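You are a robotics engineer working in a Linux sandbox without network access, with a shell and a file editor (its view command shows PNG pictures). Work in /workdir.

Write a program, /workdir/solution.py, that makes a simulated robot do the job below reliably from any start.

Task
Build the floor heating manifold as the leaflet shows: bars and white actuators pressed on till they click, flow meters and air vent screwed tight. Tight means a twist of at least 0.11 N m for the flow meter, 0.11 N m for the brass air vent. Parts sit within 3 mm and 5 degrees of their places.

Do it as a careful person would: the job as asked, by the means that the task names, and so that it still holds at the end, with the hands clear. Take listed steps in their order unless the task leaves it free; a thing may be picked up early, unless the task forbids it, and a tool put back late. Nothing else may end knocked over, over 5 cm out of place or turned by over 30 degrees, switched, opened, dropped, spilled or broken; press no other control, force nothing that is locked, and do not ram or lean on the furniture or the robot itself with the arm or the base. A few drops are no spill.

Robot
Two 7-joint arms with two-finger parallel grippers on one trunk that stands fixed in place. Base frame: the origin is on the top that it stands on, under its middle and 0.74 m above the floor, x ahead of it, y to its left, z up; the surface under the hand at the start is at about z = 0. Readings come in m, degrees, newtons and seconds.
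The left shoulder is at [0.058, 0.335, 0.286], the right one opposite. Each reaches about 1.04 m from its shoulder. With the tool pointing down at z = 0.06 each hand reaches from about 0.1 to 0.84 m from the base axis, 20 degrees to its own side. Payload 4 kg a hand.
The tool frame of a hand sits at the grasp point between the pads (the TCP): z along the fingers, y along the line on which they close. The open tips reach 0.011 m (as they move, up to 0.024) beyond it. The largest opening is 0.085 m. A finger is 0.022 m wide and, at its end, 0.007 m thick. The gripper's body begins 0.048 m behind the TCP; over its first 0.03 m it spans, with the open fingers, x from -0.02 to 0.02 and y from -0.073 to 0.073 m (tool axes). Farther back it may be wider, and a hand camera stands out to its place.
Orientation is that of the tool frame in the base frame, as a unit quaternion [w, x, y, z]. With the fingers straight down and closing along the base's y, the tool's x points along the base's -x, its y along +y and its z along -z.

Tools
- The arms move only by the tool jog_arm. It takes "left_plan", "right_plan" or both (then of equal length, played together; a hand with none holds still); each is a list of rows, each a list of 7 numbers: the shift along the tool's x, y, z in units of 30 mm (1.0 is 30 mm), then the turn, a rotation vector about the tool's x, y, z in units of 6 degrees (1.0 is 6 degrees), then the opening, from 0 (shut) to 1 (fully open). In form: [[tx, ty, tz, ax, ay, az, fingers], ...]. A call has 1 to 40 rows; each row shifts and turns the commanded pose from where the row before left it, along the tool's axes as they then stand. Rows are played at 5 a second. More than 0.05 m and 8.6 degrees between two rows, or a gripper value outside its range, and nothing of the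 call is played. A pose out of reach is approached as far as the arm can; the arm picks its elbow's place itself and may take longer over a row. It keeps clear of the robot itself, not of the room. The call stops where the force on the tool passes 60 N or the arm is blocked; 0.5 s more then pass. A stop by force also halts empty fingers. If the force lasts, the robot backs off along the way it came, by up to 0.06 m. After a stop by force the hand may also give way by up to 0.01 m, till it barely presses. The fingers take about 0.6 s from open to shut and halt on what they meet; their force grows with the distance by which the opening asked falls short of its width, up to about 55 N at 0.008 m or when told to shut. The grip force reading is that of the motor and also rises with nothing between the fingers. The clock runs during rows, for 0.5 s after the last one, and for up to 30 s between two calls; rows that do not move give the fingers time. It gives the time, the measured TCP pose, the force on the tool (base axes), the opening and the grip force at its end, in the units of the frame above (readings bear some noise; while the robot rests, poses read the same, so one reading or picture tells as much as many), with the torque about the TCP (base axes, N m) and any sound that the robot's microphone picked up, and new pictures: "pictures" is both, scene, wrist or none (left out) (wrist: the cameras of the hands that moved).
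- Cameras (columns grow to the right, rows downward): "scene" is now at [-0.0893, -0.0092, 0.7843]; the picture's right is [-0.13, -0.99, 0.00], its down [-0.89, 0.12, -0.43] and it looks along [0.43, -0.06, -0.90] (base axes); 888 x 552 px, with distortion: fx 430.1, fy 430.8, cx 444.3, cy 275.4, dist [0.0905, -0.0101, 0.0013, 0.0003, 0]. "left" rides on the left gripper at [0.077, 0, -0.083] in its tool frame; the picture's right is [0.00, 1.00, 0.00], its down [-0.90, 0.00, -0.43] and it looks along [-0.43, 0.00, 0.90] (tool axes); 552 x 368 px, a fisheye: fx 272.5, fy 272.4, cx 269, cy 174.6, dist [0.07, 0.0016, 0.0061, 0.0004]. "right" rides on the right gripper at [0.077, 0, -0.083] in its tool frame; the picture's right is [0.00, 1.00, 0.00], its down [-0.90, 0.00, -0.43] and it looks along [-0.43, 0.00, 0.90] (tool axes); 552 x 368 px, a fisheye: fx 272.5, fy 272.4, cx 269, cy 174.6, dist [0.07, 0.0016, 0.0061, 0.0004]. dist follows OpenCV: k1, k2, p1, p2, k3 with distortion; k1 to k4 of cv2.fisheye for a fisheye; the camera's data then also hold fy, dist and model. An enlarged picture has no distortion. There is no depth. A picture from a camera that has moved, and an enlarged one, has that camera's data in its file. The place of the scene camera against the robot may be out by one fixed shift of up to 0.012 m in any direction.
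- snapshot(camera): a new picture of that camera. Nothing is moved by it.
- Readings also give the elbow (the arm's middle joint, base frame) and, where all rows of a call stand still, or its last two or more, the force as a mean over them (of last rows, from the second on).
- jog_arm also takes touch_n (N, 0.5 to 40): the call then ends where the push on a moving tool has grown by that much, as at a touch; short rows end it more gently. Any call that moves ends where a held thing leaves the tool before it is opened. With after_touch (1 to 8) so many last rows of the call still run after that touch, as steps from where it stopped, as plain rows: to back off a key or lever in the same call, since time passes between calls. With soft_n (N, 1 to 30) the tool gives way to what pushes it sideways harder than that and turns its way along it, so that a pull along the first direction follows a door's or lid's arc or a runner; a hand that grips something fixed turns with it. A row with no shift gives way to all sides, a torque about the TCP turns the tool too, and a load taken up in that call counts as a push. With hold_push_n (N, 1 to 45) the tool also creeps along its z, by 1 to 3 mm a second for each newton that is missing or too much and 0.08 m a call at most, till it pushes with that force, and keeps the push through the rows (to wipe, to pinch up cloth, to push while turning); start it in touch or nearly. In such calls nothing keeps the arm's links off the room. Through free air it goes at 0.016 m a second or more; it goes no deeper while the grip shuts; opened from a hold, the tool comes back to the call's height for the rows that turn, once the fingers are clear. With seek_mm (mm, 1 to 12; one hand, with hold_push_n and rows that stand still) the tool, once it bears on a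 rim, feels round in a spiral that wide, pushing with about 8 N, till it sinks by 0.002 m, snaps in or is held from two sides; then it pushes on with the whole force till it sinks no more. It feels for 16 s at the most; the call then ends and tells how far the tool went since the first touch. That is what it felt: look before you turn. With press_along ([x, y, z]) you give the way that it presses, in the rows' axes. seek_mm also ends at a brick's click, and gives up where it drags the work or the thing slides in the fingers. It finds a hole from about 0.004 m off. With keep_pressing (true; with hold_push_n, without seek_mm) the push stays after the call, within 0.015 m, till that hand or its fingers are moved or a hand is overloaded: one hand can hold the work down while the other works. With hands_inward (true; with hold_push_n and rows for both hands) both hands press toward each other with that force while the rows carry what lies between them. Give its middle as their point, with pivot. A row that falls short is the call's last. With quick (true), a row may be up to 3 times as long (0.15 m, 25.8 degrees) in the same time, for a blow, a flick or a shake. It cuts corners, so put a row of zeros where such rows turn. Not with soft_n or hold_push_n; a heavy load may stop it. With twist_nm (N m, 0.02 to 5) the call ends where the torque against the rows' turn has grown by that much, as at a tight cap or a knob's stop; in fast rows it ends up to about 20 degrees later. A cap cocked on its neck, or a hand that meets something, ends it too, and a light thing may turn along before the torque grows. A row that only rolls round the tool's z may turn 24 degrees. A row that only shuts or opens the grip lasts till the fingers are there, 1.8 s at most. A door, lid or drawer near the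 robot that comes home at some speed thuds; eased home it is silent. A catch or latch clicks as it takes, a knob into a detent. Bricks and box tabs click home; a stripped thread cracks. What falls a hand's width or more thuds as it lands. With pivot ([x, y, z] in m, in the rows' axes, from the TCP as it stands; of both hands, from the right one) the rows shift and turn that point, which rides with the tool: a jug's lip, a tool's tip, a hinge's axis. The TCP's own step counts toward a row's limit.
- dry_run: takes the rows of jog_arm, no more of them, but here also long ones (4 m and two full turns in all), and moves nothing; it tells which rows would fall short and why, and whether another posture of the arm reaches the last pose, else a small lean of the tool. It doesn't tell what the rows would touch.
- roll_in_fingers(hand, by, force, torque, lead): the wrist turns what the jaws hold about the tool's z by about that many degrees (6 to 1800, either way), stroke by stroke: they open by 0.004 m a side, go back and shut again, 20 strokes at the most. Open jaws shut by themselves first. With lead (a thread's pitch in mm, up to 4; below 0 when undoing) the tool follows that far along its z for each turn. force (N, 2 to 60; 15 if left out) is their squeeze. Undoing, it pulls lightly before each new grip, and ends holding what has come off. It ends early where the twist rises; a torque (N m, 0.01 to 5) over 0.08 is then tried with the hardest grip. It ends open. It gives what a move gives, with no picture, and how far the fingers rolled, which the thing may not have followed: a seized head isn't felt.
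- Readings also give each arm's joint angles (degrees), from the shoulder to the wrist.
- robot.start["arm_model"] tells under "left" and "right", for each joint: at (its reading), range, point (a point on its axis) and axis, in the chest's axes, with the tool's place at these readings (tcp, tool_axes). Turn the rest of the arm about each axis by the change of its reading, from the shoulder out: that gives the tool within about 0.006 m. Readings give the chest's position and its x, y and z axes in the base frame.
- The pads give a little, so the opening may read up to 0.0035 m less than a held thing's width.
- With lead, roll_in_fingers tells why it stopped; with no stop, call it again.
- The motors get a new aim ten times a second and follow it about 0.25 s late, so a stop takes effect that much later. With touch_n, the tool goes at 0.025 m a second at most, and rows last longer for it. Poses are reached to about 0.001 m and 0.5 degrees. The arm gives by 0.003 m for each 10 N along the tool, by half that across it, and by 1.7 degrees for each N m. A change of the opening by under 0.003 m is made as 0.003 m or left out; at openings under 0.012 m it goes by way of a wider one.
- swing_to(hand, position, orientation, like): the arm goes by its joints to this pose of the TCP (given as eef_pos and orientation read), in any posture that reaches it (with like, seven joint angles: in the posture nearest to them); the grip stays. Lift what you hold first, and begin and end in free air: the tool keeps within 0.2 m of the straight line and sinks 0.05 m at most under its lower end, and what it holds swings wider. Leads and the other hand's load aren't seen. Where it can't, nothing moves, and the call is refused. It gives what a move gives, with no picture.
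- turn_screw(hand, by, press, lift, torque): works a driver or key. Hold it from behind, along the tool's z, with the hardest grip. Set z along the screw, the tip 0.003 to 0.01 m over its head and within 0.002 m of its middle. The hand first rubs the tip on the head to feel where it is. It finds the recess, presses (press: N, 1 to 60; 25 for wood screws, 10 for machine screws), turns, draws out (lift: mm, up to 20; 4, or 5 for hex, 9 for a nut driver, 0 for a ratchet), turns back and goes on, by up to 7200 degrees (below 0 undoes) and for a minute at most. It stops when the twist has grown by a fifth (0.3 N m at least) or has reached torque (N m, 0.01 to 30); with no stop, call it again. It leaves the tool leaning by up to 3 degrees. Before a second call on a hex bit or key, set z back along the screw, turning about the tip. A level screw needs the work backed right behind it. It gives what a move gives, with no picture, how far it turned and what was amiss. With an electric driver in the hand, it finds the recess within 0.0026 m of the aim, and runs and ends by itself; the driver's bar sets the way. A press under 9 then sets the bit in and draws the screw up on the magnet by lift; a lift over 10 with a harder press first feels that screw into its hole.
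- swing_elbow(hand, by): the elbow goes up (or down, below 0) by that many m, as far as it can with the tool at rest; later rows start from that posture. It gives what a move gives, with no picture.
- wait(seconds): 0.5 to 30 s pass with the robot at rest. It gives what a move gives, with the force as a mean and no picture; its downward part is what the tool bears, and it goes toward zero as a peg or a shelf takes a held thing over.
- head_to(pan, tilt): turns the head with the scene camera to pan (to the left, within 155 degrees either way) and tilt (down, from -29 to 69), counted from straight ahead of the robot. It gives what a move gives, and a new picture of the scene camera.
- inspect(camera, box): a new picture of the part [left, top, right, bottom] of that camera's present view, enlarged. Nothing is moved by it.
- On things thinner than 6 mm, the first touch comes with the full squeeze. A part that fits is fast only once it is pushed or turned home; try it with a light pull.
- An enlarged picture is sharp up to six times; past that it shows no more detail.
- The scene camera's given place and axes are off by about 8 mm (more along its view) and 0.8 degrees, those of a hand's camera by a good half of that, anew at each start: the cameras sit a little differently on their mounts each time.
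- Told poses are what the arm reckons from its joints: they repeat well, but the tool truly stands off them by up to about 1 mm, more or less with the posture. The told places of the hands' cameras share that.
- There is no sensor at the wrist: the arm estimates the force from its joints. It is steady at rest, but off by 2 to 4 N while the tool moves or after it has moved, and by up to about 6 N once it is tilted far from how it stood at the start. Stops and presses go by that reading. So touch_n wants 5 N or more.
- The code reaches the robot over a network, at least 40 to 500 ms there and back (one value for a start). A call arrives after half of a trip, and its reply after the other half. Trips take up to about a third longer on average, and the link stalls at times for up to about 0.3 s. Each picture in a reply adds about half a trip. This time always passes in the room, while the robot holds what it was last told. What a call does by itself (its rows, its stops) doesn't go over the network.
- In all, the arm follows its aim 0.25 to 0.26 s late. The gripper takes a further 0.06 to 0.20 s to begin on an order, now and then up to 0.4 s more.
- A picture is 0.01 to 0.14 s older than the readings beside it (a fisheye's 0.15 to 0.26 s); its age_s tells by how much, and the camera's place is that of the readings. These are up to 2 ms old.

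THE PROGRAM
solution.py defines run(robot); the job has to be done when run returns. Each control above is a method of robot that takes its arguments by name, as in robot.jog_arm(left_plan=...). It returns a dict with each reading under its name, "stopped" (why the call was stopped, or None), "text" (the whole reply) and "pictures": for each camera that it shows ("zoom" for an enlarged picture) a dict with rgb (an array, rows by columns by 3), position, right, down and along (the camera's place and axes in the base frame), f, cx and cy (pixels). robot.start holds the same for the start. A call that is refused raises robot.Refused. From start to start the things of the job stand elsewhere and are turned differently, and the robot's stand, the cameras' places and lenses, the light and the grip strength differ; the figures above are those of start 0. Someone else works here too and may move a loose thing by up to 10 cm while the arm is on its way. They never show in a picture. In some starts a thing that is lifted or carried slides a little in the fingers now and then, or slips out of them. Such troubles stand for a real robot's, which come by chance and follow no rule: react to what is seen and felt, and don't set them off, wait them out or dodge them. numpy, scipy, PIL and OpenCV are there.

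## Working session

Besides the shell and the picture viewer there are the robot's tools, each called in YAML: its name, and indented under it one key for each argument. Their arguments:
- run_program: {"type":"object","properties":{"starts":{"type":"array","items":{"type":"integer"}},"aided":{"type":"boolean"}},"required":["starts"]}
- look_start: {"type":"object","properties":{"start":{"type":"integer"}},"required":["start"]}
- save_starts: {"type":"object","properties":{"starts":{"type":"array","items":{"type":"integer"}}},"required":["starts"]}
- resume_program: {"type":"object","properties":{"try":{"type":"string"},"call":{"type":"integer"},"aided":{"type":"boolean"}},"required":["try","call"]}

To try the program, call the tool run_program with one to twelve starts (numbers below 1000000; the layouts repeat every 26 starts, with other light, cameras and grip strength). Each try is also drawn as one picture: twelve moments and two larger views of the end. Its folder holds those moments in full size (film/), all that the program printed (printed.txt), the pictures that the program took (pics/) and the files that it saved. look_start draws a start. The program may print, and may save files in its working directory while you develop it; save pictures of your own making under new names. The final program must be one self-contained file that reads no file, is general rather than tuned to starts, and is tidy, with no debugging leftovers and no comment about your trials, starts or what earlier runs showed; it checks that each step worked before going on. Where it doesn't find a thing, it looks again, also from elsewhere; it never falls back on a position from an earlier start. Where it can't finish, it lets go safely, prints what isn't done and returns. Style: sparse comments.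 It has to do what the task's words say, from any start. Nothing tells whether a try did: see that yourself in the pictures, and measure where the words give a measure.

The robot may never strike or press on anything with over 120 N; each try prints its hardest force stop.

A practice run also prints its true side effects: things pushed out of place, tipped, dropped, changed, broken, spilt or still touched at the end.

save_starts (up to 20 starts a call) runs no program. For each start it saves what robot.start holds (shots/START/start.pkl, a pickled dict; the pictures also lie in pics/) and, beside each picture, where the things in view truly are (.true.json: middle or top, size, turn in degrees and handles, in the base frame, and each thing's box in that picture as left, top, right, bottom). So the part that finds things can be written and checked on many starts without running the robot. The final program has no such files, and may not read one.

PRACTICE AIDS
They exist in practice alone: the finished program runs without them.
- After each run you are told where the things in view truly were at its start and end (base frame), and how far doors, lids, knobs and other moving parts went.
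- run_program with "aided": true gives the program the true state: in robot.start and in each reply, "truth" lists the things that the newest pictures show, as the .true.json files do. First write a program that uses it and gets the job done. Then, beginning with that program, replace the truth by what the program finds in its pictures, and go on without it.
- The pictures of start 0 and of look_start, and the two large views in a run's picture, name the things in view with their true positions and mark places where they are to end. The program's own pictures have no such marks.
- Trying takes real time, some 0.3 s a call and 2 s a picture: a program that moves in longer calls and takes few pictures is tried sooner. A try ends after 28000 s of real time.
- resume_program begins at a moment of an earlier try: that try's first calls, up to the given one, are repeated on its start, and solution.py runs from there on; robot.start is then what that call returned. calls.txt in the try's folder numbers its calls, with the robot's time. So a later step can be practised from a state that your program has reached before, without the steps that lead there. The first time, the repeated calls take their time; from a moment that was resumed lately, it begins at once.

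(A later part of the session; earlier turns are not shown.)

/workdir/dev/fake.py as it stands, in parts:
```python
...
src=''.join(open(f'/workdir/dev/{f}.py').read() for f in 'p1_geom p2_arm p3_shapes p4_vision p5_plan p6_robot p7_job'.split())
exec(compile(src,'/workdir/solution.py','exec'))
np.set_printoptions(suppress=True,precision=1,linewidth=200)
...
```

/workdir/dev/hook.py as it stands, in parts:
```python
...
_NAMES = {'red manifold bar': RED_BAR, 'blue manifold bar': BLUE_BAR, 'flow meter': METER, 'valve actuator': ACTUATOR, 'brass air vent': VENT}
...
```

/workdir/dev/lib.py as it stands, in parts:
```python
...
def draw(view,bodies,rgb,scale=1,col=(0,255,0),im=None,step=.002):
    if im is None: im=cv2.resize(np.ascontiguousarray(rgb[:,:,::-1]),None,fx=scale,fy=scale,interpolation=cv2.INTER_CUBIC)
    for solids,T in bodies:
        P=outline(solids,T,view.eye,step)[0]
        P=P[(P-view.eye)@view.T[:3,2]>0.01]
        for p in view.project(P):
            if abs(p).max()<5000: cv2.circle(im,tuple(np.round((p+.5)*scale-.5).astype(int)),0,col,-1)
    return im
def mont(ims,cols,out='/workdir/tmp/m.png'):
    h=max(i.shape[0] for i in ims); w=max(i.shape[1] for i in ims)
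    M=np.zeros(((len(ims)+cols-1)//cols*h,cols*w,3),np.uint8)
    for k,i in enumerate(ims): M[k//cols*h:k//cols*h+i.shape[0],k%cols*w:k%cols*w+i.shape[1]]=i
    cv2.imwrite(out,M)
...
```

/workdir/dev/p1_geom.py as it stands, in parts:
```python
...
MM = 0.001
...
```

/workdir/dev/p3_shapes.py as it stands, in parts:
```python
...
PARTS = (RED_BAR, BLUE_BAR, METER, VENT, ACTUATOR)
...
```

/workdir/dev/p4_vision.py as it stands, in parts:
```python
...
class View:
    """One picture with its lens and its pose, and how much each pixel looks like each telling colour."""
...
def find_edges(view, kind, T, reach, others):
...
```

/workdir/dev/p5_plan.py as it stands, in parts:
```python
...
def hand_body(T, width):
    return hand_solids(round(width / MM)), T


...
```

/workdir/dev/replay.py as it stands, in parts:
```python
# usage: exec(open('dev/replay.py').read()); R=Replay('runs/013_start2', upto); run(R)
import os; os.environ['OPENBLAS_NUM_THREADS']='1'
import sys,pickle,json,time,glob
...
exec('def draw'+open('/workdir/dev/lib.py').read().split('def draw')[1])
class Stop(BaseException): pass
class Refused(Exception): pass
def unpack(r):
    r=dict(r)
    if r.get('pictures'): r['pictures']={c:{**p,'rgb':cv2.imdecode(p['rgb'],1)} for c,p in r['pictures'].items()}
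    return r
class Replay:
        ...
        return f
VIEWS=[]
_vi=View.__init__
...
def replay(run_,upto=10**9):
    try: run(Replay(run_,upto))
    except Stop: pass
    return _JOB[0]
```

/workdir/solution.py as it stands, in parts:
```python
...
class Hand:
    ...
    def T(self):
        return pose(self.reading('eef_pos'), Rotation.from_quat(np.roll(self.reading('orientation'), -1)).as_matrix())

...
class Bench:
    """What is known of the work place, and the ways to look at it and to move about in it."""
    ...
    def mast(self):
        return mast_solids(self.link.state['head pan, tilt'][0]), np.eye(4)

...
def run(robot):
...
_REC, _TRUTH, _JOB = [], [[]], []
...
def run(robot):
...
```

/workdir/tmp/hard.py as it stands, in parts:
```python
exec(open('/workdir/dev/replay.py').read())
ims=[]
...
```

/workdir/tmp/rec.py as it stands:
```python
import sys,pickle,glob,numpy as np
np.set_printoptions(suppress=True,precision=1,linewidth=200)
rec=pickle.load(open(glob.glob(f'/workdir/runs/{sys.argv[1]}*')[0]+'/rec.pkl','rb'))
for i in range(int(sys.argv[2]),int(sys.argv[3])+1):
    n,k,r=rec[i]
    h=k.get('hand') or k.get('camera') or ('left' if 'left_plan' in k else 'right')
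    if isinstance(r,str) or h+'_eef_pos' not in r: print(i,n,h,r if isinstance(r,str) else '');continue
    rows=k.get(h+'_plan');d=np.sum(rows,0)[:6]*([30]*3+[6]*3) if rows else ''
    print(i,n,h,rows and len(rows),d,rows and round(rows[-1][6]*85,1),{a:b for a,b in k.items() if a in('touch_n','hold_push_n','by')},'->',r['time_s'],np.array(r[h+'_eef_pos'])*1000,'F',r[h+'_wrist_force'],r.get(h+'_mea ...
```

```bash
cd /workdir; grep -v "travel\|^        " runs/015_start2/printed.txt | cut -c1-190 | head -120
```

```text
  [9] 20s cpu 6.2 survey_room edge 0.5180000000000002 board [306.1 -88.5   0. ] leaflet [ 510.5 -101.7    0.9]
  [21] 56s cpu 2.5 calibrate left [ 2.5 -3.9  7.7] [ 2.3  7.3 -1. ]/10 board [295.1 -75.    0. ] 0.33
  [31] 79s cpu 2.5 calibrate right [-1.5  0.4 -4.6] [-4.9 -4.6 -0.4]/10 board [294.7 -73.6   0. ] -0.05
  [34] 88s cpu 8.6 observe 
  [34] 88s cpu 21.6 set_up scene [ -6.3   6.1 -13.9] [-0.2 -0.6  0.4]
  [36] 101s cpu 5.5 observe 
  [42] 113s cpu 0.2 approach red bar err [ 0.5  1.1 -1. ] tilt 80.0/80 F [ 0.3 -0.5  1.5]
  [44] 117s cpu 1.0 grip left w 30.1 p [-25.   -0.   13.2] axis [-57.3  -0.   -0. ]
  [47] 120s cpu 0.3 check_held left w 30.1 p [-25.7  -0.1  13.4] axis [-57.3   0.3  -0.8] score 0.72 err [1.2 0.4 0.1] tilt 79.8/80
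  [51] 132s cpu 0.4 check_held left w 30.1 p [-25.7  -0.1  13.1] axis [-57.3   0.3  -0.3] score 0.64 err [-0.5 -0.2 -0.3] tilt 29.7/30
  [56] 139s cpu 0.4 check_held left w 30.1 p [-25.7  -0.1  13.5] axis [-57.3   0.3  -0.2] score 0.65 err [-0.5 -0.5 -0.2] tilt 29.6/30
  [63] 153s cpu 5.2 hand_over right w 30.1 p [-28.  -0.   8.] axis [57.3  0.  -0. ] at [393.6 177.4 140. ]
  [66] 161s cpu 0.3 check_held right w 30.1 p [-26.7   1.    8.4] axis [57.2 -0.1  2.6] score 0.87 err [-0.6  0.   1.5] tilt 2.5/0
  [68] 162s cpu 0.3 check_held right w 30.1 p [-26.8   1.1   8.1] axis [57.2 -0.2  2.5] score 0.90 err [-0.8  0.3  1.1] tilt 0.2/3
  [68] 162s cpu 0.1 refit_board [ 0.5 -1.9 -0.3]
      [70] jog_arm stopped in row 6 (right hand): the force on the tool changed by as much as was asked; the commanded pose now lies on the row's line, as far along as the tool got
  [70] 166s cpu 0.9 set_on right over seat [-0.1  0.4  1.7] F [-2.3  0.4 -1.5] q [  41.   31.    2.  120.    0.   30. -130.]
      [71] jog_arm heard: snap
  [71] 169s cpu 0.0 press z 51.2
  [75] 173s cpu 0.1 refit_board [ 0.3 -0.8 -0.1]
  [75] 173s cpu 0.3 on_seat off [ 0.4  1.3 -3.2] tilt 1.4 nominal err [-0.3  2.3  0. ] tilt 0.0/0
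  [75] build FAILED the red bar does not sit right
red bar: the red bar does not sit right
  [78] 179s cpu 0.1 refit_board [-0.6 -0.2 -0.6]
  [78] 179s cpu 0.3 on_seat off [ 0.7 -0.1 -0.5] tilt 0.9 nominal err [-0.3  2.3  0. ] tilt 0.0/0
  [78] 179s cpu 0.5 build ======== red bar DONE
  [80] 183s cpu 2.7 observe 
  [86] 192s cpu 0.2 approach blue bar err [-1.4 -1.1 -1. ] tilt 80.0/80 F [ 0.8 -0.2 -2.7]
  [88] 197s cpu 0.9 grip right w 30.1 p [-25.   -0.   13.2] axis [-57.3   0.   -0. ]
  [91] 200s cpu 0.3 check_held right w 30.1 p [-23.4   1.1  12.3] axis [-57.3  -0.   -1.1] score 0.78 err [-2.6 -2.2  1.6] tilt 79.6/80
  [97] 215s cpu 0.3 check_held right w 30.1 p [-24.6   0.9  12.6] axis [-57.3  -0.1  -1. ] score 0.78 err [ 2.  -1.9 -0.1] tilt 45.0/45
  [102] 221s cpu 0.4 check_held right w 30.1 p [-24.9   0.7  13.1] axis [-57.3  -0.3  -0.5] score 0.72 err [ 2.1 -1.3 -0.4] tilt 44.6/45
  [109] 238s cpu 6.7 hand_over left w 30.1 p [28. -0.  8.] axis [-57.3   0.    0. ] at [298.6 178.5 134.8]
  [116] 255s cpu 0.3 check_held left w 30.1 p [26.6 -0.3  8.7] axis [-57.3   0.2   0.6] score 0.88 err [-0.5  1.2 -0. ] tilt 0.6/1
  [118] 257s cpu 0.3 check_held left w 30.1 p [26.5 -0.4  8.7] axis [-57.3   0.3   0.4] score 0.90 err [-0.4  1.1  0. ] tilt 0.3/0
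  [118] 257s cpu 0.1 refit_board [ 0.2 -0.4  0.4]
      [120] jog_arm stopped in row 5 (left hand): the force on the tool changed by as much as was asked; the commanded pose now lies on the row's line, as far along as the tool got
  [120] 260s cpu 1.2 set_on left over seat [ 0.  -0.9  0.6] F [ 0.3  1.6 -2. ] q [  67.   39.    2.  100.   -2.   40. -154.]
      [121] jog_arm heard: snap
  [121] 263s cpu 0.0 press z 50.6
  [125] 267s cpu 0.1 refit_board [ 0.7 -0.8  0. ]
  [125] 267s cpu 0.4 on_seat off [-0.3 -0.2 -0.1] tilt 0.9 nominal err [-0.3  2.4  0. ] tilt 0.0/0
  [125] 267s cpu 12.5 build ======== blue bar DONE
  [127] 271s cpu 0.2 observe 
  [133] 278s cpu 0.2 approach flow meter err [-0.2 -0.5 -0.4] tilt 97.5/98 F [-0.1 -0.7  0.7]
  [135] 282s cpu 1.0 grip left w 25.0 p [12.  -0.  14.6] axis [-57.3  -0.    0. ]
  [138] 285s cpu 0.2 check_held left w 25.0 p [ 9.2 -0.3 18.5] axis [-57.3   0.3  -0. ] score 0.89 err [ 2.3 -0.3 -3.7] tilt 97.4/98
  [142] 297s cpu 0.2 check_held left w 25.0 p [ 9.2 -0.4 18.4] axis [-57.3   0.4  -0.1] score 0.74 err [-0.7 -3.8  0.5] tilt 29.8/30
  [148] 304s cpu 0.2 check_held left w 25.0 p [11.8  1.  15.2] axis [-57.3  -0.6   1.7] score 0.62 err [ 0.1 -0.5 -0.9] tilt 31.6/30
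  [154] 315s cpu 3.1 hand_over right w 16.0 p [ 0.  0. 53.] axis [ -0.   -0.  -57.3] at [339.2 158.7 167.6]
  [156] 319s cpu 0.1 check_held right w 16.0 p [ 0.7  0.7 49.8] axis [  4.5   0.1 -57.1] score 0.80 err [0.8 2.8 3.6] tilt 4.5/2
  [158] 321s cpu 0.1 check_held right w 16.0 p [-1.8  0.7 55.9] axis [  3.2   0.4 -57.2] score 0.78 err [ 1.3 -0.  -2.8] tilt 1.5/3
  [158] 321s cpu 0.2 refit_board [1.1 1.3 1.2]
  [160] 322s cpu 0.1 check_held right w 16.0 p [-2.2  0.9 56.8] axis [  2.5   0.3 -57.2] score 0.76 err [ 1.3 -0.8 -3. ] tilt 0.5/1
  [160] 322s cpu 0.2 refit_board [ 1.1 -0.   0.7]
  [162] 326s cpu 1.1 set_on right over seat [ 0.1 -1.2  2.2] F [-1.  -4.3  0.5] q [ 29.  29. -24. 109.  15.  43.  29.]
  [166] 337s cpu 0.0 start_thread [ 0.2  0.3 59.6] q [ 30.  30. -24. 107.  16.  47.  28.]
      [167] roll_in_fingers fingers rolled: 720.0
      [168] roll_in_fingers fingers rolled: 376.0 stopped: the twist at the wrist rose to the torque asked for
  [168] 429s cpu 0.0 tighten [342.8 -25.3 123.3] q [  68.   30.   31.  109.  -22.   47. -100.]
  [170] 430s cpu 0.2 refit_board [ 0.4 -0.4 -0.6]
  [170] 430s cpu 0.3 on_seat off [-0.4  0.1 -3.1] tilt 0.7 nominal err [-0.2  1.1  0.5] tilt 0.0/0
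  [170] build FAILED the flow meter does not sit right
flow meter: the flow meter does not sit right
  [172] 434s cpu 0.2 refit_board [ 0.9  0.1 -0.4]
  [172] 434s cpu 0.3 on_seat off [ 0.5 -2.   4.7] tilt 2.9 nominal err [-0.2  1.1  0.5] tilt 0.0/0
  [180] 450s cpu 0.2 approach flow meter err [ 0.8 -0.3  5.2] tilt 2.9/0 F [ 0.6 -0.5  1.2]
  [182] 454s cpu 0.8 grip left w 16.0 p [-0.  0. 53.] axis [ -0.   -0.  -57.3]
      [183] roll_in_fingers fingers rolled: -731.0
  [184] build FAILED the flow meter had to be taken off again
flow meter: the flow meter had to be taken off again
      [185] jog_arm left hand out of reach, approached as far as the arm can: row 5 (row 5: joint 6, 7 at its end (1 is at the shoulder); short by 0.001 m and 6.0 degrees)
      [186] jog_arm left hand out of reach, approached as far as the arm can: row 1 (row 1: joint 6, 7 at its end (1 is at the shoulder); short by 0.001 m and 6.0 degrees)
      [187] jog_arm left hand out of reach, approached as far as the arm can: row 1 (row 1: joint 6, 7 at its end (1 is at the shoulder); short by 0.001 m and 6.0 degrees)
flow meter: the left hand did not get through: out of reach
      [188] jog_arm left hand out of reach, approached as far as the arm can: row 1 (row 1: joint 6, 7 at its end (1 is at the shoulder); short by 0.005 m and 7.0 degrees)
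      [189] jog_arm left hand out of reach, approached as far as the arm can: row 1 (row 1: joint 6, 7 at its end (1 is at the shoulder); short by 0.005 m and 7.0 degrees)
      [190] jog_arm left hand out of reach, approached as far as the arm can: row 1 (row 1: joint 6, 7 at its end (1 is at the shoulder); short by 0.005 m and 7.0 degrees) heard: pop
flow meter: the left hand did not get through: out of reach
  [190] 528s cpu 0.0 build ======== flow meter DONE
  [191] 528s cpu 0.1 check_held left w 15.7 p [ 1.   0.2 60.9] axis [ -0.1  -0.3 -57.3] score 0.90 err [-0.2  0.4 -1. ] tilt 3.1/2
      [194] refused swing_to it found no way there; nothing moved
  [201] 548s cpu 0.2 check_held left w 15.7 p [-0.4 -0.3 62.6] axis [ -0.6  -0.1 -57.3] score 0.86 err [-1.  -1.4 -2.8] tilt 0.7/1
  [203] 550s cpu 0.1 check_held left w 15.7 p [-1.  -0.2 63.9] axis [ -1.5  -0.1 -57.3] score 0.90 err [-1.7 -2.2 -4. ] tilt 1.1/1
  [203] 550s cpu 0.2 refit_board [ 0.5 -1.4 -0. ]
  [205] 551s cpu 0.2 check_held left w 15.7 p [-0.5 -0.2 63.4] axis [ -1.2  -0.2 -57.3] score 0.88 err [-0.8 -1.5 -3.2] tilt 0.6/1
  [205] 551s cpu 0.2 refit_board [ 0.4 -1.6 -0.1]
  [207] 554s cpu 2.3 set_on left over seat [ 0.2 -0.   1. ] F [ 1.2 -1.1 -4.4] q [  55.   35.    1.   93.   -2.   52. -113.]
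  [211] 566s cpu 0.0 start_thread [-0.4 -0.4 58.2] q [  58.   36.    4.   92.   -2.   52. -113.]
      [212] roll_in_fingers fingers rolled: 720.0
      [213] roll_in_fingers fingers rolled: 22.0 stopped: the twist at the wrist rose to the torque asked for
  [213] 628s cpu 0.0 tighten [344.5 -74.6 121.2] q [ 30.  44. -42.  91.  34.  59.  75.]
  [215] 630s cpu 0.2 refit_board [-0.  -1.2 -1. ]
  [215] 630s cpu 0.3 on_seat off [ 3.8  0.6 -0.6] tilt 1.2 nominal err [-5.3 -0.9  5.5] tilt 0.0/5
  [215] build FAILED the flow meter does not sit right
flow meter: the flow meter does not sit right
  [219] 640s cpu 0.2 refit_board [-0.1  0.3 -0.1]
  [219] 640s cpu 0.3 on_seat off [-0.9  0.5 -0.1] tilt 1.8 nominal err [-5.3 -0.9  5.5] tilt 0.0/5
  [219] 640s cpu 0.5 build ======== flow meter DONE
  [223] 653s cpu 0.4 observe 
  [232] 672s cpu 0.2 approach flow meter err [-0.5  2.1 -0.4] tilt 97.5/98 F [-1.2  1.7 -2.9]
  [234] 676s cpu 1.2 grip right w 25.0 p [12.  -0.  14.6] axis [-57.3  -0.   -0. ]
  [237] 679s cpu 0.2 check_held right w 25.0 p [ 7.8  1.3 18.4] axis [-57.3  -0.8  -1. ] score 0.89 err [ 2.3  1.  -4. ] tilt 96.0/97
  [241] 694s cpu 0.2 check_held right w 25.0 p [ 6.3  1.1 19.5] axis [-57.1  -0.6   4.1] score 0.85 err [-0.5  6.  -5.1] tilt 64.7/60
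  [242] hand_over FAILED no way was found for the left hand
  [242] build FAILED no way was found for the left hand
flow meter: no way was found for the left hand
  [243] 695s cpu 0.1 check_held right w 25.0 p [ 6.4  1.1 19.1] axis [-57.1  -0.4   4.7] score 0.84 err [ 0.2  6.1 -5. ] tilt 65.3/60
  [245] 703s cpu 0.1 check_held right w 25.0 p [ 6.5  1.1 19. ] axis [-57.1  -0.3   4.7] score 0.84 err [ 3.3  7.  -2.9] tilt 47.6/43
  [250] 707s cpu 0.2 check_held right w 25.0 p [ 7.1  1.2 20. ] axis [-57.2  -0.8  -2.1] score 0.83 err [ 2.5  5.1 -1.7] tilt 40.7/43
  [250] hand_over FAILED the flow meter has slid in the fingers
  [250] build FAILED the flow meter has slid in the fingers
flow meter: the flow meter has slid in the fingers
  [252] 709s cpu 0.2 check_held right w 25.0 p [ 7.7  1.3 18.7] axis [-57.3  -0.8  -1.5] score 0.84 err [ 1.9  4.1 -1.5] tilt 41.4/43
  [255] 719s cpu 0.2 check_held right w 25.0 p [ 5.4  0.9 21.1] axis [-57.2  -0.3   3.6] score 0.86 err [ 0.4  8.5 -5.3] tilt 64.2/60
  [256] hand_over FAILED no way was found for the left hand
  [256] build FAILED no way was found for the left hand
flow meter: no way was found for the left hand
  [257] 720s cpu 0.2 check_held right w 25.0 p [ 6.4  1.1 19.2] axis [-57.1  -0.3   4.5] score 0.86 err [ 0.   6.9 -4.8] tilt 65.1/60
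  [261] 730s cpu 0.1 check_held right w 25.0 p [ 6.7  1.  18.8] axis [-57.1  -0.3   4.9] score 0.82 err [ 2.4  6.5 -3.1] tilt 47.7/43
```

View /workdir/runs/015_start2/film.png

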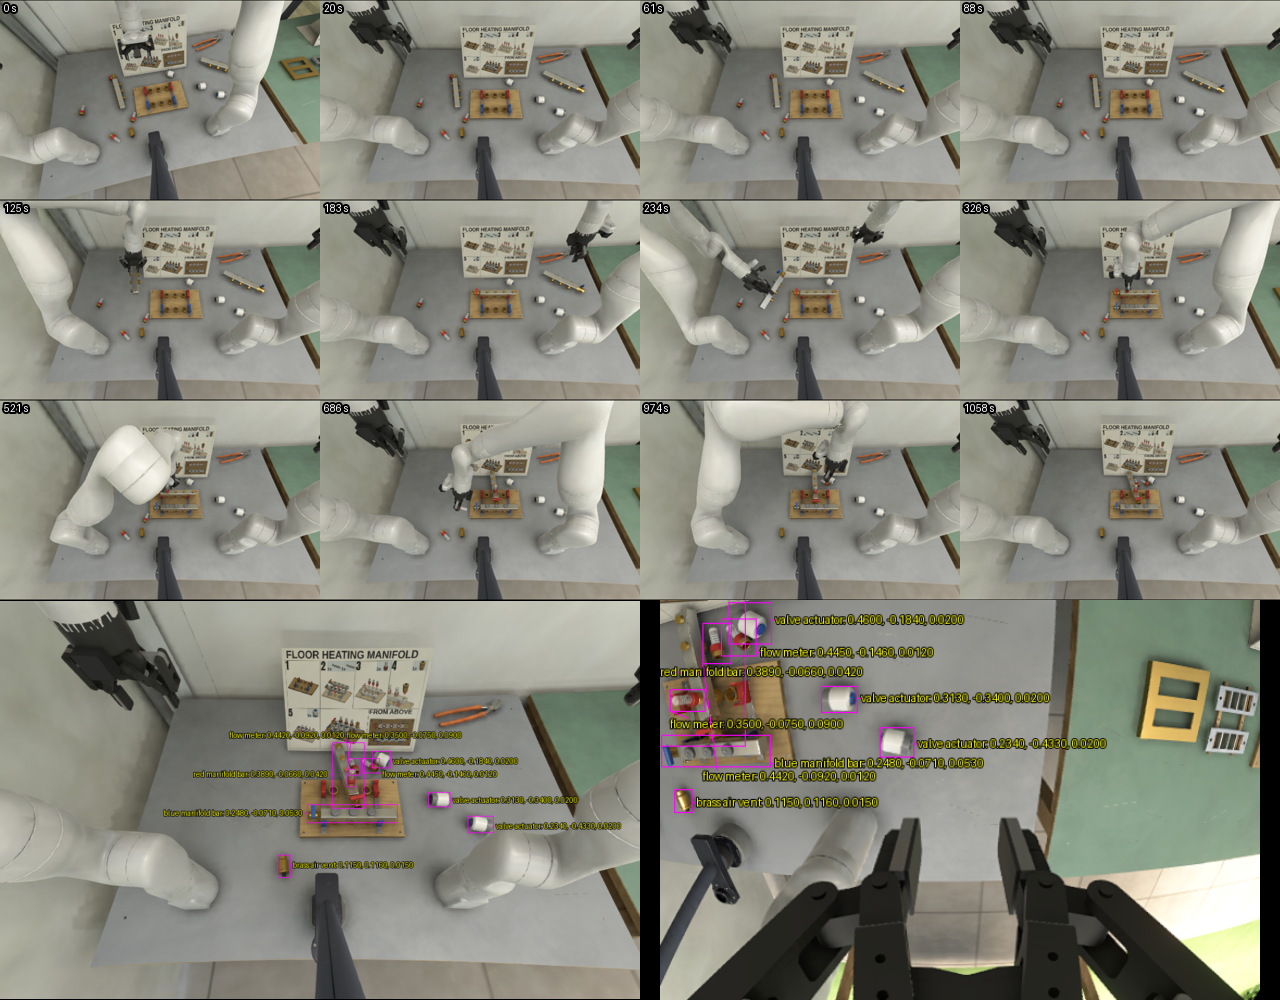

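```bash
cd /workdir; grep -v "travel\|^        \|refit_board\|observe $\|stopped in row" runs/015_start0/printed.txt | cut -c1-170 | sed 's/cpu [0-9.]* //' | head -175; python3 tmp/rec.py 015_start2 183 184 | cut -c1-700
```

```text
  [10] 20s survey_room edge 0.5440000000000003 board [273.6 -74.6   0. ] leaflet [ 468.8 -117.1    0.9]
  [22] 61s calibrate left [-2.4 -0.5 -0.9] [-5.  -1.7  1. ]/10 board [294.7 -75.3   0. ] -0.06
  [32] 83s calibrate right [ 5.2 -0.6 -4.8] [ 4.7 -3.9 -0.5]/10 board [295.1 -75.2   0. ] -0.29
  [35] 92s set_up scene [3.2 1.6 2. ] [ 0.1 -0.1  0.2]
  [43] 126s approach red bar err [ 0.5  0.1 -1. ] tilt 80.0/80 F [ 0.8 -4.   0.5]
  [45] 130s grip left w 30.1 p [-25.    0.   13.2] axis [-57.3   0.    0. ]
  [48] 132s check_held left w 30.1 p [-25.   -0.2  13.1] axis [-57.3  -0.2  -0. ] score 0.74 err [-0.6  0.1  0.6] tilt 80.0/80
  [50] 142s check_held left w 30.1 p [-24.9  -0.2  12.9] axis [-57.3  -0.2   0.1] score 0.64 err [-0.7  0.4  0.4] tilt 29.9/30
  [56] 150s check_held left w 30.1 p [-24.9  -0.2  12.6] axis [-57.3  -0.2   0.6] score 0.61 err [-0.4  0.3  0.5] tilt 29.9/30
  [63] 167s hand_over right w 30.1 p [-28.  -0.   8.] axis [57.3  0.  -0. ] at [393.  203.9 138.7]
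  [66] 174s check_held right w 30.1 p [-29.1  -0.1   7.4] axis [57.2 -0.4  2.7] score 0.83 err [-0.2  0.5  1.6] tilt 2.8/0
  [68] 176s check_held right w 30.1 p [-29.1  -0.1   7. ] axis [57.2 -0.4  3. ] score 0.90 err [0.7 0.2 1.2] tilt 0.0/2
  [70] 179s set_on right over seat [-0.   0.6  3.8] F [-0.2 -1.1 -1.6] q [  42.   31.    3.  120.    1.   31. -131.]
      [71] jog_arm heard: snap
  [71] 182s press z 50.9
  [75] 186s on_seat off [ 0.9  2.3 -4.8] tilt 1.5 nominal err [0.1 0.6 0. ] tilt 0.0/0
  [75] build FAILED the red bar does not sit right
red bar: the red bar does not sit right
  [78] 192s on_seat off [-0.2 -0.   1.1] tilt 0.6 nominal err [0.1 0.6 0. ] tilt 0.0/0
  [78] 192s build ======== red bar DONE
  [89] 216s approach blue bar err [ 1.6 -0.3 -1. ] tilt 80.0/80 F [ 2.3 -0.9  0.8]
  [91] 221s grip right w 30.1 p [25.   0.  13.2] axis [57.3  0.  -0. ]
  [94] 223s check_held right w 30.1 p [25.5 -0.1 13.3] axis [57.3  0.1 -0.2] score 0.89 err [ 0.9 -0.5  0.8] tilt 79.9/80
  [105] 256s check_held right w 30.1 p [25.3 -0.2 13.9] axis [57.3 -0.3  1.8] score 0.87 err [ 1.4 -1.3 -0.3] tilt 44.7/45
  [110] 262s check_held right w 30.1 p [26.4 -0.  13.5] axis [57.3 -0.5 -0.2] score 0.85 err [ 0.2 -1.1 -0.5] tilt 44.4/45
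  [117] 278s hand_over left w 30.1 p [28. -0.  8.] axis [-57.3   0.    0. ] at [297.1 205.7 135.4]
  [124] 295s check_held left w 30.1 p [26.7  0.   8.8] axis [-57.2  -0.4  -2.7] score 0.92 err [-0.1 -0.9 -1.7] tilt 2.7/1
  [126] 297s check_held left w 30.1 p [26.3  0.1  9.1] axis [-57.2  -0.4  -2.6] score 0.91 err [ 0.6 -0.4 -1.6] tilt 0.2/2
  [128] 300s set_on left over seat [ 0.2 -1.2 -0.4] F [ 0.4 -3.8 -4. ] q [  67.   41.    2.   98.   -1.   44. -155.]
      [129] jog_arm heard: snap
  [129] 303s press z 50.1
  [133] 307s on_seat off [-0.1 -0.2 -0.1] tilt 0.7 nominal err [0.1 1.1 0. ] tilt 0.0/0
  [133] 307s build ======== blue bar DONE
  [143] 325s approach flow meter err [-1.1 -1.1 -0.4] tilt 97.5/98 F [-0.1 -1.6  0.7]
  [145] 329s grip left w 24.8 p [10.4  0.  11.1] axis [-49.6   0.   28.6]
  [148] 332s check_held left w 24.8 p [ 9.4 -0.  11.6] axis [-48.6  -0.3  30.3] score 0.79 err [-0.3 -1.8 -1. ] tilt 99.3/97
  [150] 338s check_held left w 24.8 p [10.1 -0.2  7.9] axis [-32.7  -0.3  47. ] score 0.78 err [-0.4 -4.4 -9.5] tilt 69.1/44
  [156] 347s check_held left w 24.8 p [10.5 -0.1  7.4] axis [-34.    0.   46.1] score 0.79 err [-0.3 -2.5 -8.1] tilt 67.6/44
  [162] 358s hand_over right w 16.0 p [ 0. -0. 53.] axis [ -0.    0.  -57.3] at [340.2 114.7 147.6]
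  [165] 366s check_held right w 16.0 p [ 0.5 -0.3 49.5] axis [-14.9   0.2 -55.3] score 0.62 err [2.3 0.6 1.6] tilt 15.0/24
  [167] 367s check_held right w 16.0 p [ 0.3 -0.3 49.4] axis [-14.3   0.4 -55.5] score 0.71 err [2.4 0.9 1.5] tilt 0.5/9
  [169] 370s set_on right over seat [-0.8 -0.2  9.8] F [ 0.4 -1.5  0.7] q [ 44.  37.   0.  92.  -4.  65. -13.]
  [173] 382s start_thread [-0.1 -0.5 57.2] q [ 47.  28.  -0. 108.   0.  45. -18.]
      [174] roll_in_fingers fingers rolled: 720.0
      [175] roll_in_fingers fingers rolled: 521.0 stopped: the twist at the wrist rose to the torque asked for
  [175] 486s tighten [342.1 -25.6 118. ] q [  73.   31.   37.  110.  -26.   47. -117.]
  [177] 488s on_seat off [ 0.5  0.2 -0.7] tilt 0.6 nominal err [ 0.4 -0.6  0.5] tilt 0.0/0
  [177] 488s build ======== flow meter DONE
  [194] 531s approach flow meter err [ 0.5 -1.6 -0.4] tilt 97.5/98 F [1.8 0.  1. ]
  [196] 536s grip right w 24.8 p [-11.6   0.   20.2] axis [ 55.3  -0.  -14.8]
  [199] 538s check_held right w 24.8 p [-14.1  -0.2  24.8] axis [ 55.3   0.  -15.2] score 0.80 err [-1.8  1.9 -1.4] tilt 97.2/98
  [202] 546s check_held right w 24.8 p [-14.7  -0.3  25.3] axis [ 55.5  -0.  -14.4] score 0.82 err [-1.  -1.8 -4.9] tilt 53.3/53
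  [207] 551s check_held right w 24.8 p [-14.7  -0.2  25.3] axis [ 55.4  -0.3 -14.4] score 0.82 err [-1.  -1.5 -4.8] tilt 53.2/53
  [214] 565s hand_over left w 16.0 p [-0.  0. 59.] axis [  0.   -0.  -57.3] at [298.1 208.4 145.8]
  [219] 572s check_held left w 16.0 p [-5.3 -0.2 56.3] axis [  1.2  -0.2 -57.3] score 0.67 err [-1.2 -0.4 -1.1] tilt 1.3/0
  [221] 574s check_held left w 16.0 p [-3.2 -0.2 51.2] axis [  5.1  -0.1 -57.1] score 0.81 err [1.9 1.  3.3] tilt 3.7/2
  [223] 575s check_held left w 16.0 p [-5.7 -0.1 57.2] axis [  0.3  -0.3 -57.3] score 0.77 err [-2.4 -1.3 -3. ] tilt 4.7/5
  [225] 577s check_held left w 16.0 p [-6.4 -0.  58.8] axis [ -0.6  -0.1 -57.3] score 0.75 err [-3.2 -1.6 -3.9] tilt 1.1/1
  [227] 578s check_held left w 16.0 p [-6.5  0.1 59.1] axis [ -0.9  -0.1 -57.3] score 0.73 err [-3.5 -1.7 -3.7] tilt 0.2/1
  [229] 581s set_on left over seat [-0.2  0.3  3.2] F [-0.8  0.6  4.7] q [ 53.  36.  -1.  91.  -1.  54. -83.]
  [233] 593s start_thread [ 0.1  0.5 61.9] q [ 56.  35.   2.  92.  -1.  52. -84.]
      [234] roll_in_fingers fingers rolled: 720.0
      [235] roll_in_fingers fingers rolled: 684.0 stopped: the twist at the wrist rose to the torque asked for
  [235] 709s tighten [342.  -74.7 119.8] q [ 43.  39. -21.  91.  16.  54.  22.]
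  [237] 710s on_seat off [-0.1 -0.1  0.9] tilt 0.8 nominal err [ 0.1 -0.6  0.5] tilt 0.0/0
  [237] 710s build ======== flow meter DONE
  [250] 737s approach flow meter err [-1.2  0.  -0.4] tilt 97.5/98 F [ 1.1 -1.7  0.8]
  [252] 742s grip left w 58.0 p [ -0.  -29.   15.1] axis [ 0.  57.3 -0. ]
  [255] 744s check_held left w 58.0 p [  1.1 -29.   14. ] axis [-0.  57.3  0. ] score 0.91 err [-0.  -0.1  1.3] tilt 97.4/98
  [261] 757s put_down [348.2 209.6 136.9]
  [269] 767s approach flow meter err [ 0.4  0.2 -0.4] tilt 97.5/98 F [-1.7 -1.1 -1.2]
  [271] 772s grip left w 24.5 p [12.   0.  14.6] axis [-57.3  -0.   -0. ]
  [274] 774s check_held left w 24.5 p [ 9.3 -0.  18.6] axis [-57.3  -0.2  -0.5] score 0.89 err [ 1.6 -1.8 -4.1] tilt 97.2/97
  [277] 786s check_held left w 24.5 p [ 9.4 -0.1 18.4] axis [-57.3  -0.2  -0.6] score 0.82 err [ 0.  -3.8  1.3] tilt 29.9/30
  [282] 792s check_held left w 24.5 p [11.6 -0.  15.9] axis [-57.3  -0.1   0.5] score 0.79 err [-0.1 -1.1  0.5] tilt 30.6/30
  [288] 802s hand_over right w 15.7 p [-0. -0. 53.] axis [  0.    0.  -57.3] at [339.7 183.9 167.7]
  [290] 805s check_held right w 15.7 p [-3.4 -0.2 59.7] axis [  0.   -0.1 -57.3] score 0.78 err [-2.  -3.8 -5.4] tilt 0.2/0
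  [292] 807s check_held right w 15.7 p [-3.4 -0.3 59.6] axis [  0.1   0.  -57.3] score 0.80 err [-2.4 -3.3 -4.9] tilt 0.1/1
  [294] 810s set_on right over seat [ 0.3 -0.4  1.9] F [-0.5 -0.2  2.7] q [ 35.  21.  -1. 119.   0.  40.  23.]
  [298] 822s start_thread [ 0.5 -0.  60.7] q [ 32.  21.  -4. 120.   2.  39.  21.]
      [299] roll_in_fingers fingers rolled: 720.0
      [300] roll_in_fingers fingers rolled: 392.0 stopped: the twist at the wrist rose to the torque asked for
  [300] 913s tighten [ 341.9 -124.9  123.8] q [  79.   30.   60.  122.  -36.   47. -132.]
  [302] 915s on_seat off [ 0.7  0.9 -3.2] tilt 0.3 nominal err [-0.1 -0.6  0.5] tilt 0.0/0
  [302] build FAILED the flow meter does not sit right
flow meter: the flow meter does not sit right
  [305] 921s on_seat off [1.5 0.2 4. ] tilt 0.6 nominal err [-0.1 -0.6  0.5] tilt 0.0/0
  [312] 933s approach flow meter err [-0.2  0.5  4.5] tilt 0.6/0 F [ 0.3 -0.1 -0.1]
  [314] 937s grip right w 16.0 p [-0. -0. 53.] axis [  0.    0.  -57.3]
      [315] roll_in_fingers fingers rolled: -721.0
  [316] build FAILED the flow meter had to be taken off again
flow meter: the flow meter had to be taken off again
      [317] jog_arm heard: pop
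  [318] 1016s build ======== flow meter DONE
  [319] 1016s check_held right w 16.0 p [-0.5 -0.3 58.4] axis [  3.1   0.3 -57.2] score 0.89 err [0.  0.6 0. ] tilt 3.3/0
  [321] 1019s check_held right w 16.0 p [-1.9 -0.5 62.4] axis [  0.3   0.3 -57.3] score 0.89 err [-0.6 -2.8 -4.1] tilt 2.5/3
  [323] 1021s check_held right w 16.0 p [-2.3 -0.6 62.9] axis [  0.2   0.4 -57.3] score 0.89 err [-0.7 -3.1 -4.7] tilt 0.5/0
  [326] set_on FAILED the flow meter stands 17 mm over its seat
  [326] build FAILED the flow meter stands 17 mm over its seat
air vent: the flow meter stands 17 mm over its seat
  [329] 1043s check_held right w 16.0 p [-2.4 -0.6 63.1] axis [  0.3   0.3 -57.3] score 0.89 err [-0.5 -3.6 -4.8] tilt 2.7/3
  [331] 1044s check_held right w 16.0 p [-2.5 -0.6 63. ] axis [  0.4   0.3 -57.3] score 0.89 err [-0.8 -3.3 -4.5] tilt 0.3/0
  [333] 1046s check_held right w 16.0 p [-2.7 -0.7 63.4] axis [  0.3   0.4 -57.3] score 0.88 err [-0.3 -3.6 -5. ] tilt 0.4/1
  [336] set_on FAILED the flow meter stands 16 mm over its seat
  [336] build FAILED the flow meter stands 16 mm over its seat
air vent: the flow meter stands 16 mm over its seat
  [339] 1068s check_held right w 16.0 p [-2.5 -0.6 63.1] axis [  0.5   0.3 -57.3] score 0.90 err [-0.7 -3.7 -4.1] tilt 0.1/0
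  [341] 1070s check_held right w 16.0 p [-2.5 -0.5 63. ] axis [  0.6   0.2 -57.3] score 0.91 err [-0.6 -3.6 -4.2] tilt 0.3/0
  [343] 1072s check_held right w 16.0 p [-2.4 -0.5 62.1] axis [  1.4   0.3 -57.3] score 0.89 err [-0.4 -2.4 -3.7] tilt 0.7/0
  [345] 1073s check_held right w 16.0 p [-2.5 -0.5 62.8] axis [  0.9   0.3 -57.3] score 0.90 err [-0.6 -2.8 -4.2] tilt 0.5/0
  [348] set_on FAILED the flow meter stands 17 mm over its seat
  [348] build FAILED the flow meter stands 17 mm over its seat
air vent: the flow meter stands 17 mm over its seat
  [351] 1095s check_held right w 16.0 p [-2.7 -0.7 63.2] axis [  0.6   0.5 -57.3] score 0.90 err [-0.7 -3.5 -4.9] tilt 0.4/1
  [353] 1100s check_held right w 16.0 p [-2.5 -0.5 63.2] axis [  0.5   0.4 -57.3] score 0.91 err [ 2.  -1.3 -4.7] tilt 0.1/1
  [355] 1101s check_held right w 16.0 p [-2.7 -0.6 63.3] axis [  0.6   0.3 -57.3] score 0.90 err [ 2.5 -1.9 -5.1] tilt 0.2/1
  [357] 1103s check_held right w 16.0 p [-2.7 -0.5 63.4] axis [  0.7   0.1 -57.3] score 0.91 err [ 2.8 -1.9 -4.2] tilt 0.4/1
  [359] 1106s set_on right over seat [ 0.6 -0.1  6.3] F [-1.  -0.2 -4.1] q [ 26.  17.  -2. 124.  -1.  40. 123.]
  [363] 1118s start_thread [-0.1 -0.5 68.4] q [ 23.  17.  -7. 124.   4.  39. 117.]
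      [364] roll_in_fingers fingers rolled: 452.0 stopped: the twist at the wrist rose to the torque asked for
  [364] 1151s tighten [ 341.7 -175.3  132.6] q [ 57.  19.  36. 125. -17.  40. -85.]
  [366] 1152s on_seat off [ 0.6  0.8 -5. ] tilt 1.1 nominal err [  96.6 -331.4   79. ] tilt 0.0/88
  [366] build FAILED the air vent does not sit right
air vent: the air vent does not sit right
  [368] 1157s on_seat off [-1.7  1.  -3.2] tilt 2.4 nominal err [  96.6 -331.4   79. ] tilt 0.0/88
  [373] approach FAILED the air vent is not where it was
  [373] grip FAILED the air vent is not where it was
  [373] build FAILED the air vent is not where it was
air vent: the air vent is not where it was
  [376] 1172s on_seat NONE
  [376] 1172s build ======== air vent DONE
  [386] 1189s approach actuator err [-1.5 -0.1  0. ] tilt 90.0/90 F [ 2.1  1.1 -1.7]
  [388] 1194s grip right w 39.2 p [12.  -0.  13.1] axis [-57.3   0.   -0. ]
  [391] 1196s check_held right w 39.2 p [11.7 -0.2 13.7] axis [-57.3   0.1   0.2] score 0.54 err [-1.7  0.4  0.2] tilt 90.2/90
  [395] 1209s check_held right w 39.2 p [12.6  0.1  9. ] axis [-56.8   0.1   7.1] score 0.54 err [ 0.2 -1.1  0.7] tilt 66.8/60
  [396] hand_over FAILED no way was found for the left hand
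  [396] build FAILED no way was found for the left hand
actuator: no way was found for the left hand
  [397] 1211s check_held right w 39.2 p [12.5  0.1  9.2] axis [-56.9   0.1   7. ] score 0.55 err [-0.4 -1.2  0.6] tilt 66.8/60
  [402] 1230s check_held right w 39.2 p [12.8 -0.   8.9] axis [-56.9  -0.    7. ] score 0.57 err [-0.6 -1.4  0.3] tilt 48.6/41
  [407] 1235s check_held right w 39.2 p [10.9  0.2 11. ] axis [-57.   -0.2   5.7] score 0.56 err [0.2 0.1 0.9] tilt 47.3/41
  [416] 1254s hand_over left w 39.2 p [ 0.  -0.  54.1] axis [ -0.    0.  -57.3] at [358.  205.6 161. ]
  [419] 1258s check_held left w 39.2 p [ 1.2  0.3 54.8] axis [ -4.   -0.2 -57.2] score 0.66 err [-0.2 -0.3  0.9] tilt 4.0/6
  [421] 1260s check_held left w 39.2 p [ 1.2  0.4 54.9] axis [ -4.1  -0.5 -57.1] score 0.63 err [-0.7 -0.3  0.7] tilt 0.6/2
  [423] 1264s set_on left over seat [-0.2  0.6  2. ] F [ 0.  -1.3 -0.1] q [ 59.  29.  -2. 106.  -1.  49. -30.]
      [424] jog_arm heard: snap
  [424] 1266s press z 66.6
  [428] 1270s on_seat off [0.  0.  1.4] tilt 0.4 nominal err [0.4 0.1 0. ] tilt 0.0/0
  [428] 1270s build ======== actuator DONE
  [437] 1291s approach actuator err [-1.3 -0.3 -0. ] tilt 90.0/90 F [1.8 0.4 0.4]
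  [439] 1296s grip right w 40.0 p [-23.2   0.    6.9] axis [55.3  0.  14.8]
  [442] 1298s check_held right w 40.0 p [-24.7  -0.3   9.1] axis [55.5  0.2 14. ] score 0.76 err [ 0.7 -0.3 -0.5] tilt 89.0/90
  [448] 1310s put_down [ 356.1 -397.   145.1]
  [456] 1319s approach actuator err [ 0.3 -0.6  0. ] tilt 90.0/90 F [-0.4  0.8  0.8]
  [458] 1324s grip right w 39.6 p [-12.    0.   13.1] axis [57.3 -0.   0. ]
  [461] 1326s check_held right w 39.6 p [-12.2  -0.3  14.7] axis [57.3 -0.2 -1.2] score 0.68 err [ 0.4 -0.8 -0.5] tilt 88.8/90
  [463] 1334s check_held right w 39.6 p [-12.3  -0.3  14.7] axis [57.3 -0.1 -1.3] score 0.73 err [-0.5 -1.1 -1. ] tilt 59.5/61
  [468] 1339s check_held right w 39.6 p [-12.8  -0.3  15.2] axis [57.3 -0.2 -0.9] score 0.71 err [-0.7 -0.1 -2. ] tilt 59.8/61
  [475] 1353s hand_over left w 40.0 p [ 0.  -0.  51.1] axis [ -0.    0.  -57.3] at [339.  209.2 145. ]
  [480] 1362s check_held left w 40.0 p [-2.5 -0.1 49. ] axis [  1.4   0.  -57.3] score 0.62 err [0.1 0.3 0.8] tilt 1.3/1
  [482] 1364s check_held left w 40.0 p [-2.5 -0.2 48.9] axis [  1.7   0.1 -57.3] score 0.69 err [ 0.2 -0.6  0.6] tilt 0.5/0
  [484] 1368s set_on left over seat [0.2 0.2 1.5] F [ 1.7 -0.3 -0.7] q [ 62.  31.  -2. 103.  -0.  45.  56.]
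      [485] jog_arm heard: snap
  [485] 1370s press z 66.6
  [489] 1374s on_seat off [-0.1 -0.6  1.5] tilt 0.6 nominal err [0.1 0.1 0. ] tilt 0.0/0
  [489] 1374s build ======== actuator DONE
  [502] 1416s approach actuator err [  90.7 -135.4  -60. ] tilt 90.0/0 F [-1.3 -2.6 -1.2]
  [504] grip FAILED the fingers shut to 30 mm on the actuator
  [504] build FAILED the fingers shut to 30 mm on the actuator
actuator: the fingers shut to 30 mm on the actuator
  [518] approach FAILED the actuator is not where it was
  [518] grip FAILED the actuator is not where it was
  [518] build FAILED the actuator is not where it was
actuator: the actuator is not where it was
  [533] 1486s approach actuator err [-0.2 -0.9  0. ] tilt 90.0/90 F [-0.9 -0.3  0.7]
183 roll_in_fingers left None  None {'by': -1440} -> 521.4 [341.7 -24.6 129.3] F [0.6, 0.1, 0.8] [0.55, 0.05, 0.86] w 0.0243 ['fingers rolled: -731.0', 'strokes: 6']
184 jog_arm left 1 [0. 0. 0. 0. 0. 0.] 0.0 {} -> 522.6 [341.8 -24.7 129.3] F [0.6, 0.0, 1.1] [0.61, 0.05, 0.87] w 0.0157 []
```

```bash
cd /workdir; export OPENBLAS_NUM_THREADS=1; sed -n '/^def draw/,$p' dev/lib.py; cat > tmp/grab.py <<'E'
# replays a run with its own solution.py and keeps every check_held / approach / on_seat view
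import sys,pickle,glob,os,io,contextlib
os.environ['OPENBLAS_NUM_THREADS']='1'
d=glob.glob(f'/workdir/runs/{sys.argv[1]}*')[0]
exec(compile(open(d+'/solution.py').read(),d+'/solution.py','exec'))
src=open('/workdir/dev/replay.py').read();exec(src[src.index('class Stop'):src.index('VIEWS=[]')])
OUT=[]
_v=Bench.view
def view(s,hand=None,target=None,radius=0):
    v=_v(s,hand,target,radius);r=_REC[-1][2];p=list(r['pictures'].values())[0]
    OUT.append(dict(n=len(_REC)-1,by=sys._getframe(1).f_code.co_name,side=hand and hand.side,pic=p,T=v.T.copy(),truth=r.get('truth'),board=s.board,leaflet=s.leaflet,fitted=len(s.fitted),pan=s.link.state['head pan, tilt'][0],
       hands={h.side:dict(T=h.T,q=h.q,width=h.width,kind=h.kind and h.kind.name,held=h.held,mount=h.mount,correction=h.correction) for h in s.hands}))
    return v
Bench.view=view
f=io.StringIO()
with contextlib.redirect_stdout(f):
    try: run(Replay(sys.argv[1]))
    except Stop: pass
print(f.getvalue()[-200:]);pickle.dump(OUT,open(f'/workdir/tmp/views_{sys.argv[1]}.pkl','wb'))
E
python3 tmp/grab.py 015_start0 & python3 tmp/grab.py 015_start2; wait
```

```text
def draw(view,bodies,rgb,scale=1,col=(0,255,0),im=None,step=.002):
    if im is None: im=cv2.resize(np.ascontiguousarray(rgb[:,:,::-1]),None,fx=scale,fy=scale,interpolation=cv2.INTER_CUBIC)
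    for solids,T in bodies:
        P=outline(solids,T,view.eye,step)[0]
        P=P[(P-view.eye)@view.T[:3,2]>0.01]
        for p in view.project(P):
            if abs(p).max()<5000: cv2.circle(im,tuple(np.round((p+.5)*scale-.5).astype(int)),0,col,-1)
    return im
def mont(ims,cols,out='/workdir/tmp/m.png'):
    h=max(i.shape[0] for i in ims); w=max(i.shape[1] for i in ims)
    M=np.zeros(((len(ims)+cols-1)//cols*h,cols*w,3),np.uint8)
    for k,i in enumerate(ims): M[k//cols*h:k//cols*h+i.shape[0],k%cols*w:k%cols*w+i.shape[1]]=i
    cv2.imwrite(out,M)
def classes(v):
    c=v.colours;im=np.full((*v.shape,3),110.)
    for k,col in ((RED,(0,0,255)),(BLUE,(255,80,0)),(BRASS,(0,220,255)),(WHITE,(255,255,255)),(DARK,(0,0,0))):
        im=im*(1-c[k][...,None])+c[k][...,None]*np.array(col)
    return im.astype(np.uint8)
 travel right [ 298.9 -531.4  420.3] z [ -0.   -0.1 -10. ] q [-12.  -1.  27.  87.   1.  94.  39.] cost 0.00 n 1
Not fitted: flow meter, air vent, actuator, actuator, actuator
calls 396 cpu 93 wall 93

====== actuator DONE
  [574] 1560s cpu 0.0 travel left [300.1 342.7 420.7] z [  0.1   0.  -10. ] q [ -1. -10.   2.  95.   0.  95.   2.] cost 0.00 n 1
The manifold is built.
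calls 574 cpu 161 wall 162
```

```bash
cd /workdir; export OPENBLAS_NUM_THREADS=1; cat > tmp/vw.py <<'E'
exec(open('/workdir/dev/replay.py').read())
KIND={k.name:k for k in PARTS}
def load(run): return {o['n']:o for o in pickle.load(open(f'/workdir/tmp/views_{run}.pkl','rb'))}
def mk(o):
    robot=[]
    for side,h in o['hands'].items():
        g=hand_body(h['T'],h['width']);robot.append((g[0][:2]+g[0][6:],g[1]) if side==o['side'] else g)
    v=View(o['pic'],robot=robot);v.T=o['T'].copy();return v
def truth(o,kind,m):
    c=[t for t in o['truth'] if _NAMES.get(t['name']) is kind]
    return min(c,key=lambda t:np.linalg.norm(t['centre']-m))
E
cat > tmp/a.py <<'E'
exec(open('/workdir/tmp/vw.py').read())
V=load('015_start0');ims=[]
for n in (274,290,150,156,155,165):
    o=V[n];v=mk(o);h=[h for h in o['hands'].values() if h['kind']][0];k=KIND[h['kind']]
    im=draw(v,[(k.solids,h['T']@h['held'])],o['pic']['rgb'],step=.0012)
    P,uv,nn=find_edges(v,k,h['T']@h['held'],1.2*MM,())
    for p in uv: cv2.circle(im,tuple(np.round(p).astype(int)),1,(255,0,255),-1)
    cv2.putText(im,str(n),(5,25),0,.8,(0,255,255),2);ims.append(im)
mont(ims,3)
E
python3 tmp/a.py
```

```text
Traceback (most recent call last):
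  File "/workdir/tmp/a.py", line 4, in <module>
    o=V[n];v=mk(o);h=[h for h in o['hands'].values() if h['kind']][0];k=KIND[h['kind']]
             ~~^^^
  File "<string>", line 8, in mk
  File "<string>", line 27, in _vinit
  File "/workdir/dev/p4_vision.py", line 30, in __init__
    hue, saturation, value = cv2.split(cv2.cvtColor(self.rgb, cv2.COLOR_RGB2HSV))
                                       ~~~~~~~~~~~~^^^^^^^^^^^^^^^^^^^^^^^^^^^^^
cv2.error: OpenCV(4.12.0) /io/opencv/modules/imgproc/src/color.simd_helpers.hpp:92: error: (-15:Bad number of channels) in function 'cv::impl::{anonymous}::CvtHelper<VScn, VDcn, VDepth, sizePolicy>::CvtHelper(cv::InputArray, cv::OutputArray, int) [with VScn = cv::impl::{anonymous}::Set<3, 4>; VDcn = cv::impl::{anonymous}::Set<3>; VDepth = cv::impl::{anonymous}::Set<0, 5>; cv::impl::{anonymous}::SizePolicy sizePolicy = cv::impl::<unnamed>::NONE; cv::InputArray = const cv::_InputArray&; cv::OutputArray = const cv::_OutputArray&]'
> Invalid number of channels in input image:
>     'VScn::contains(scn)'
> where
>     'scn' is 1
```

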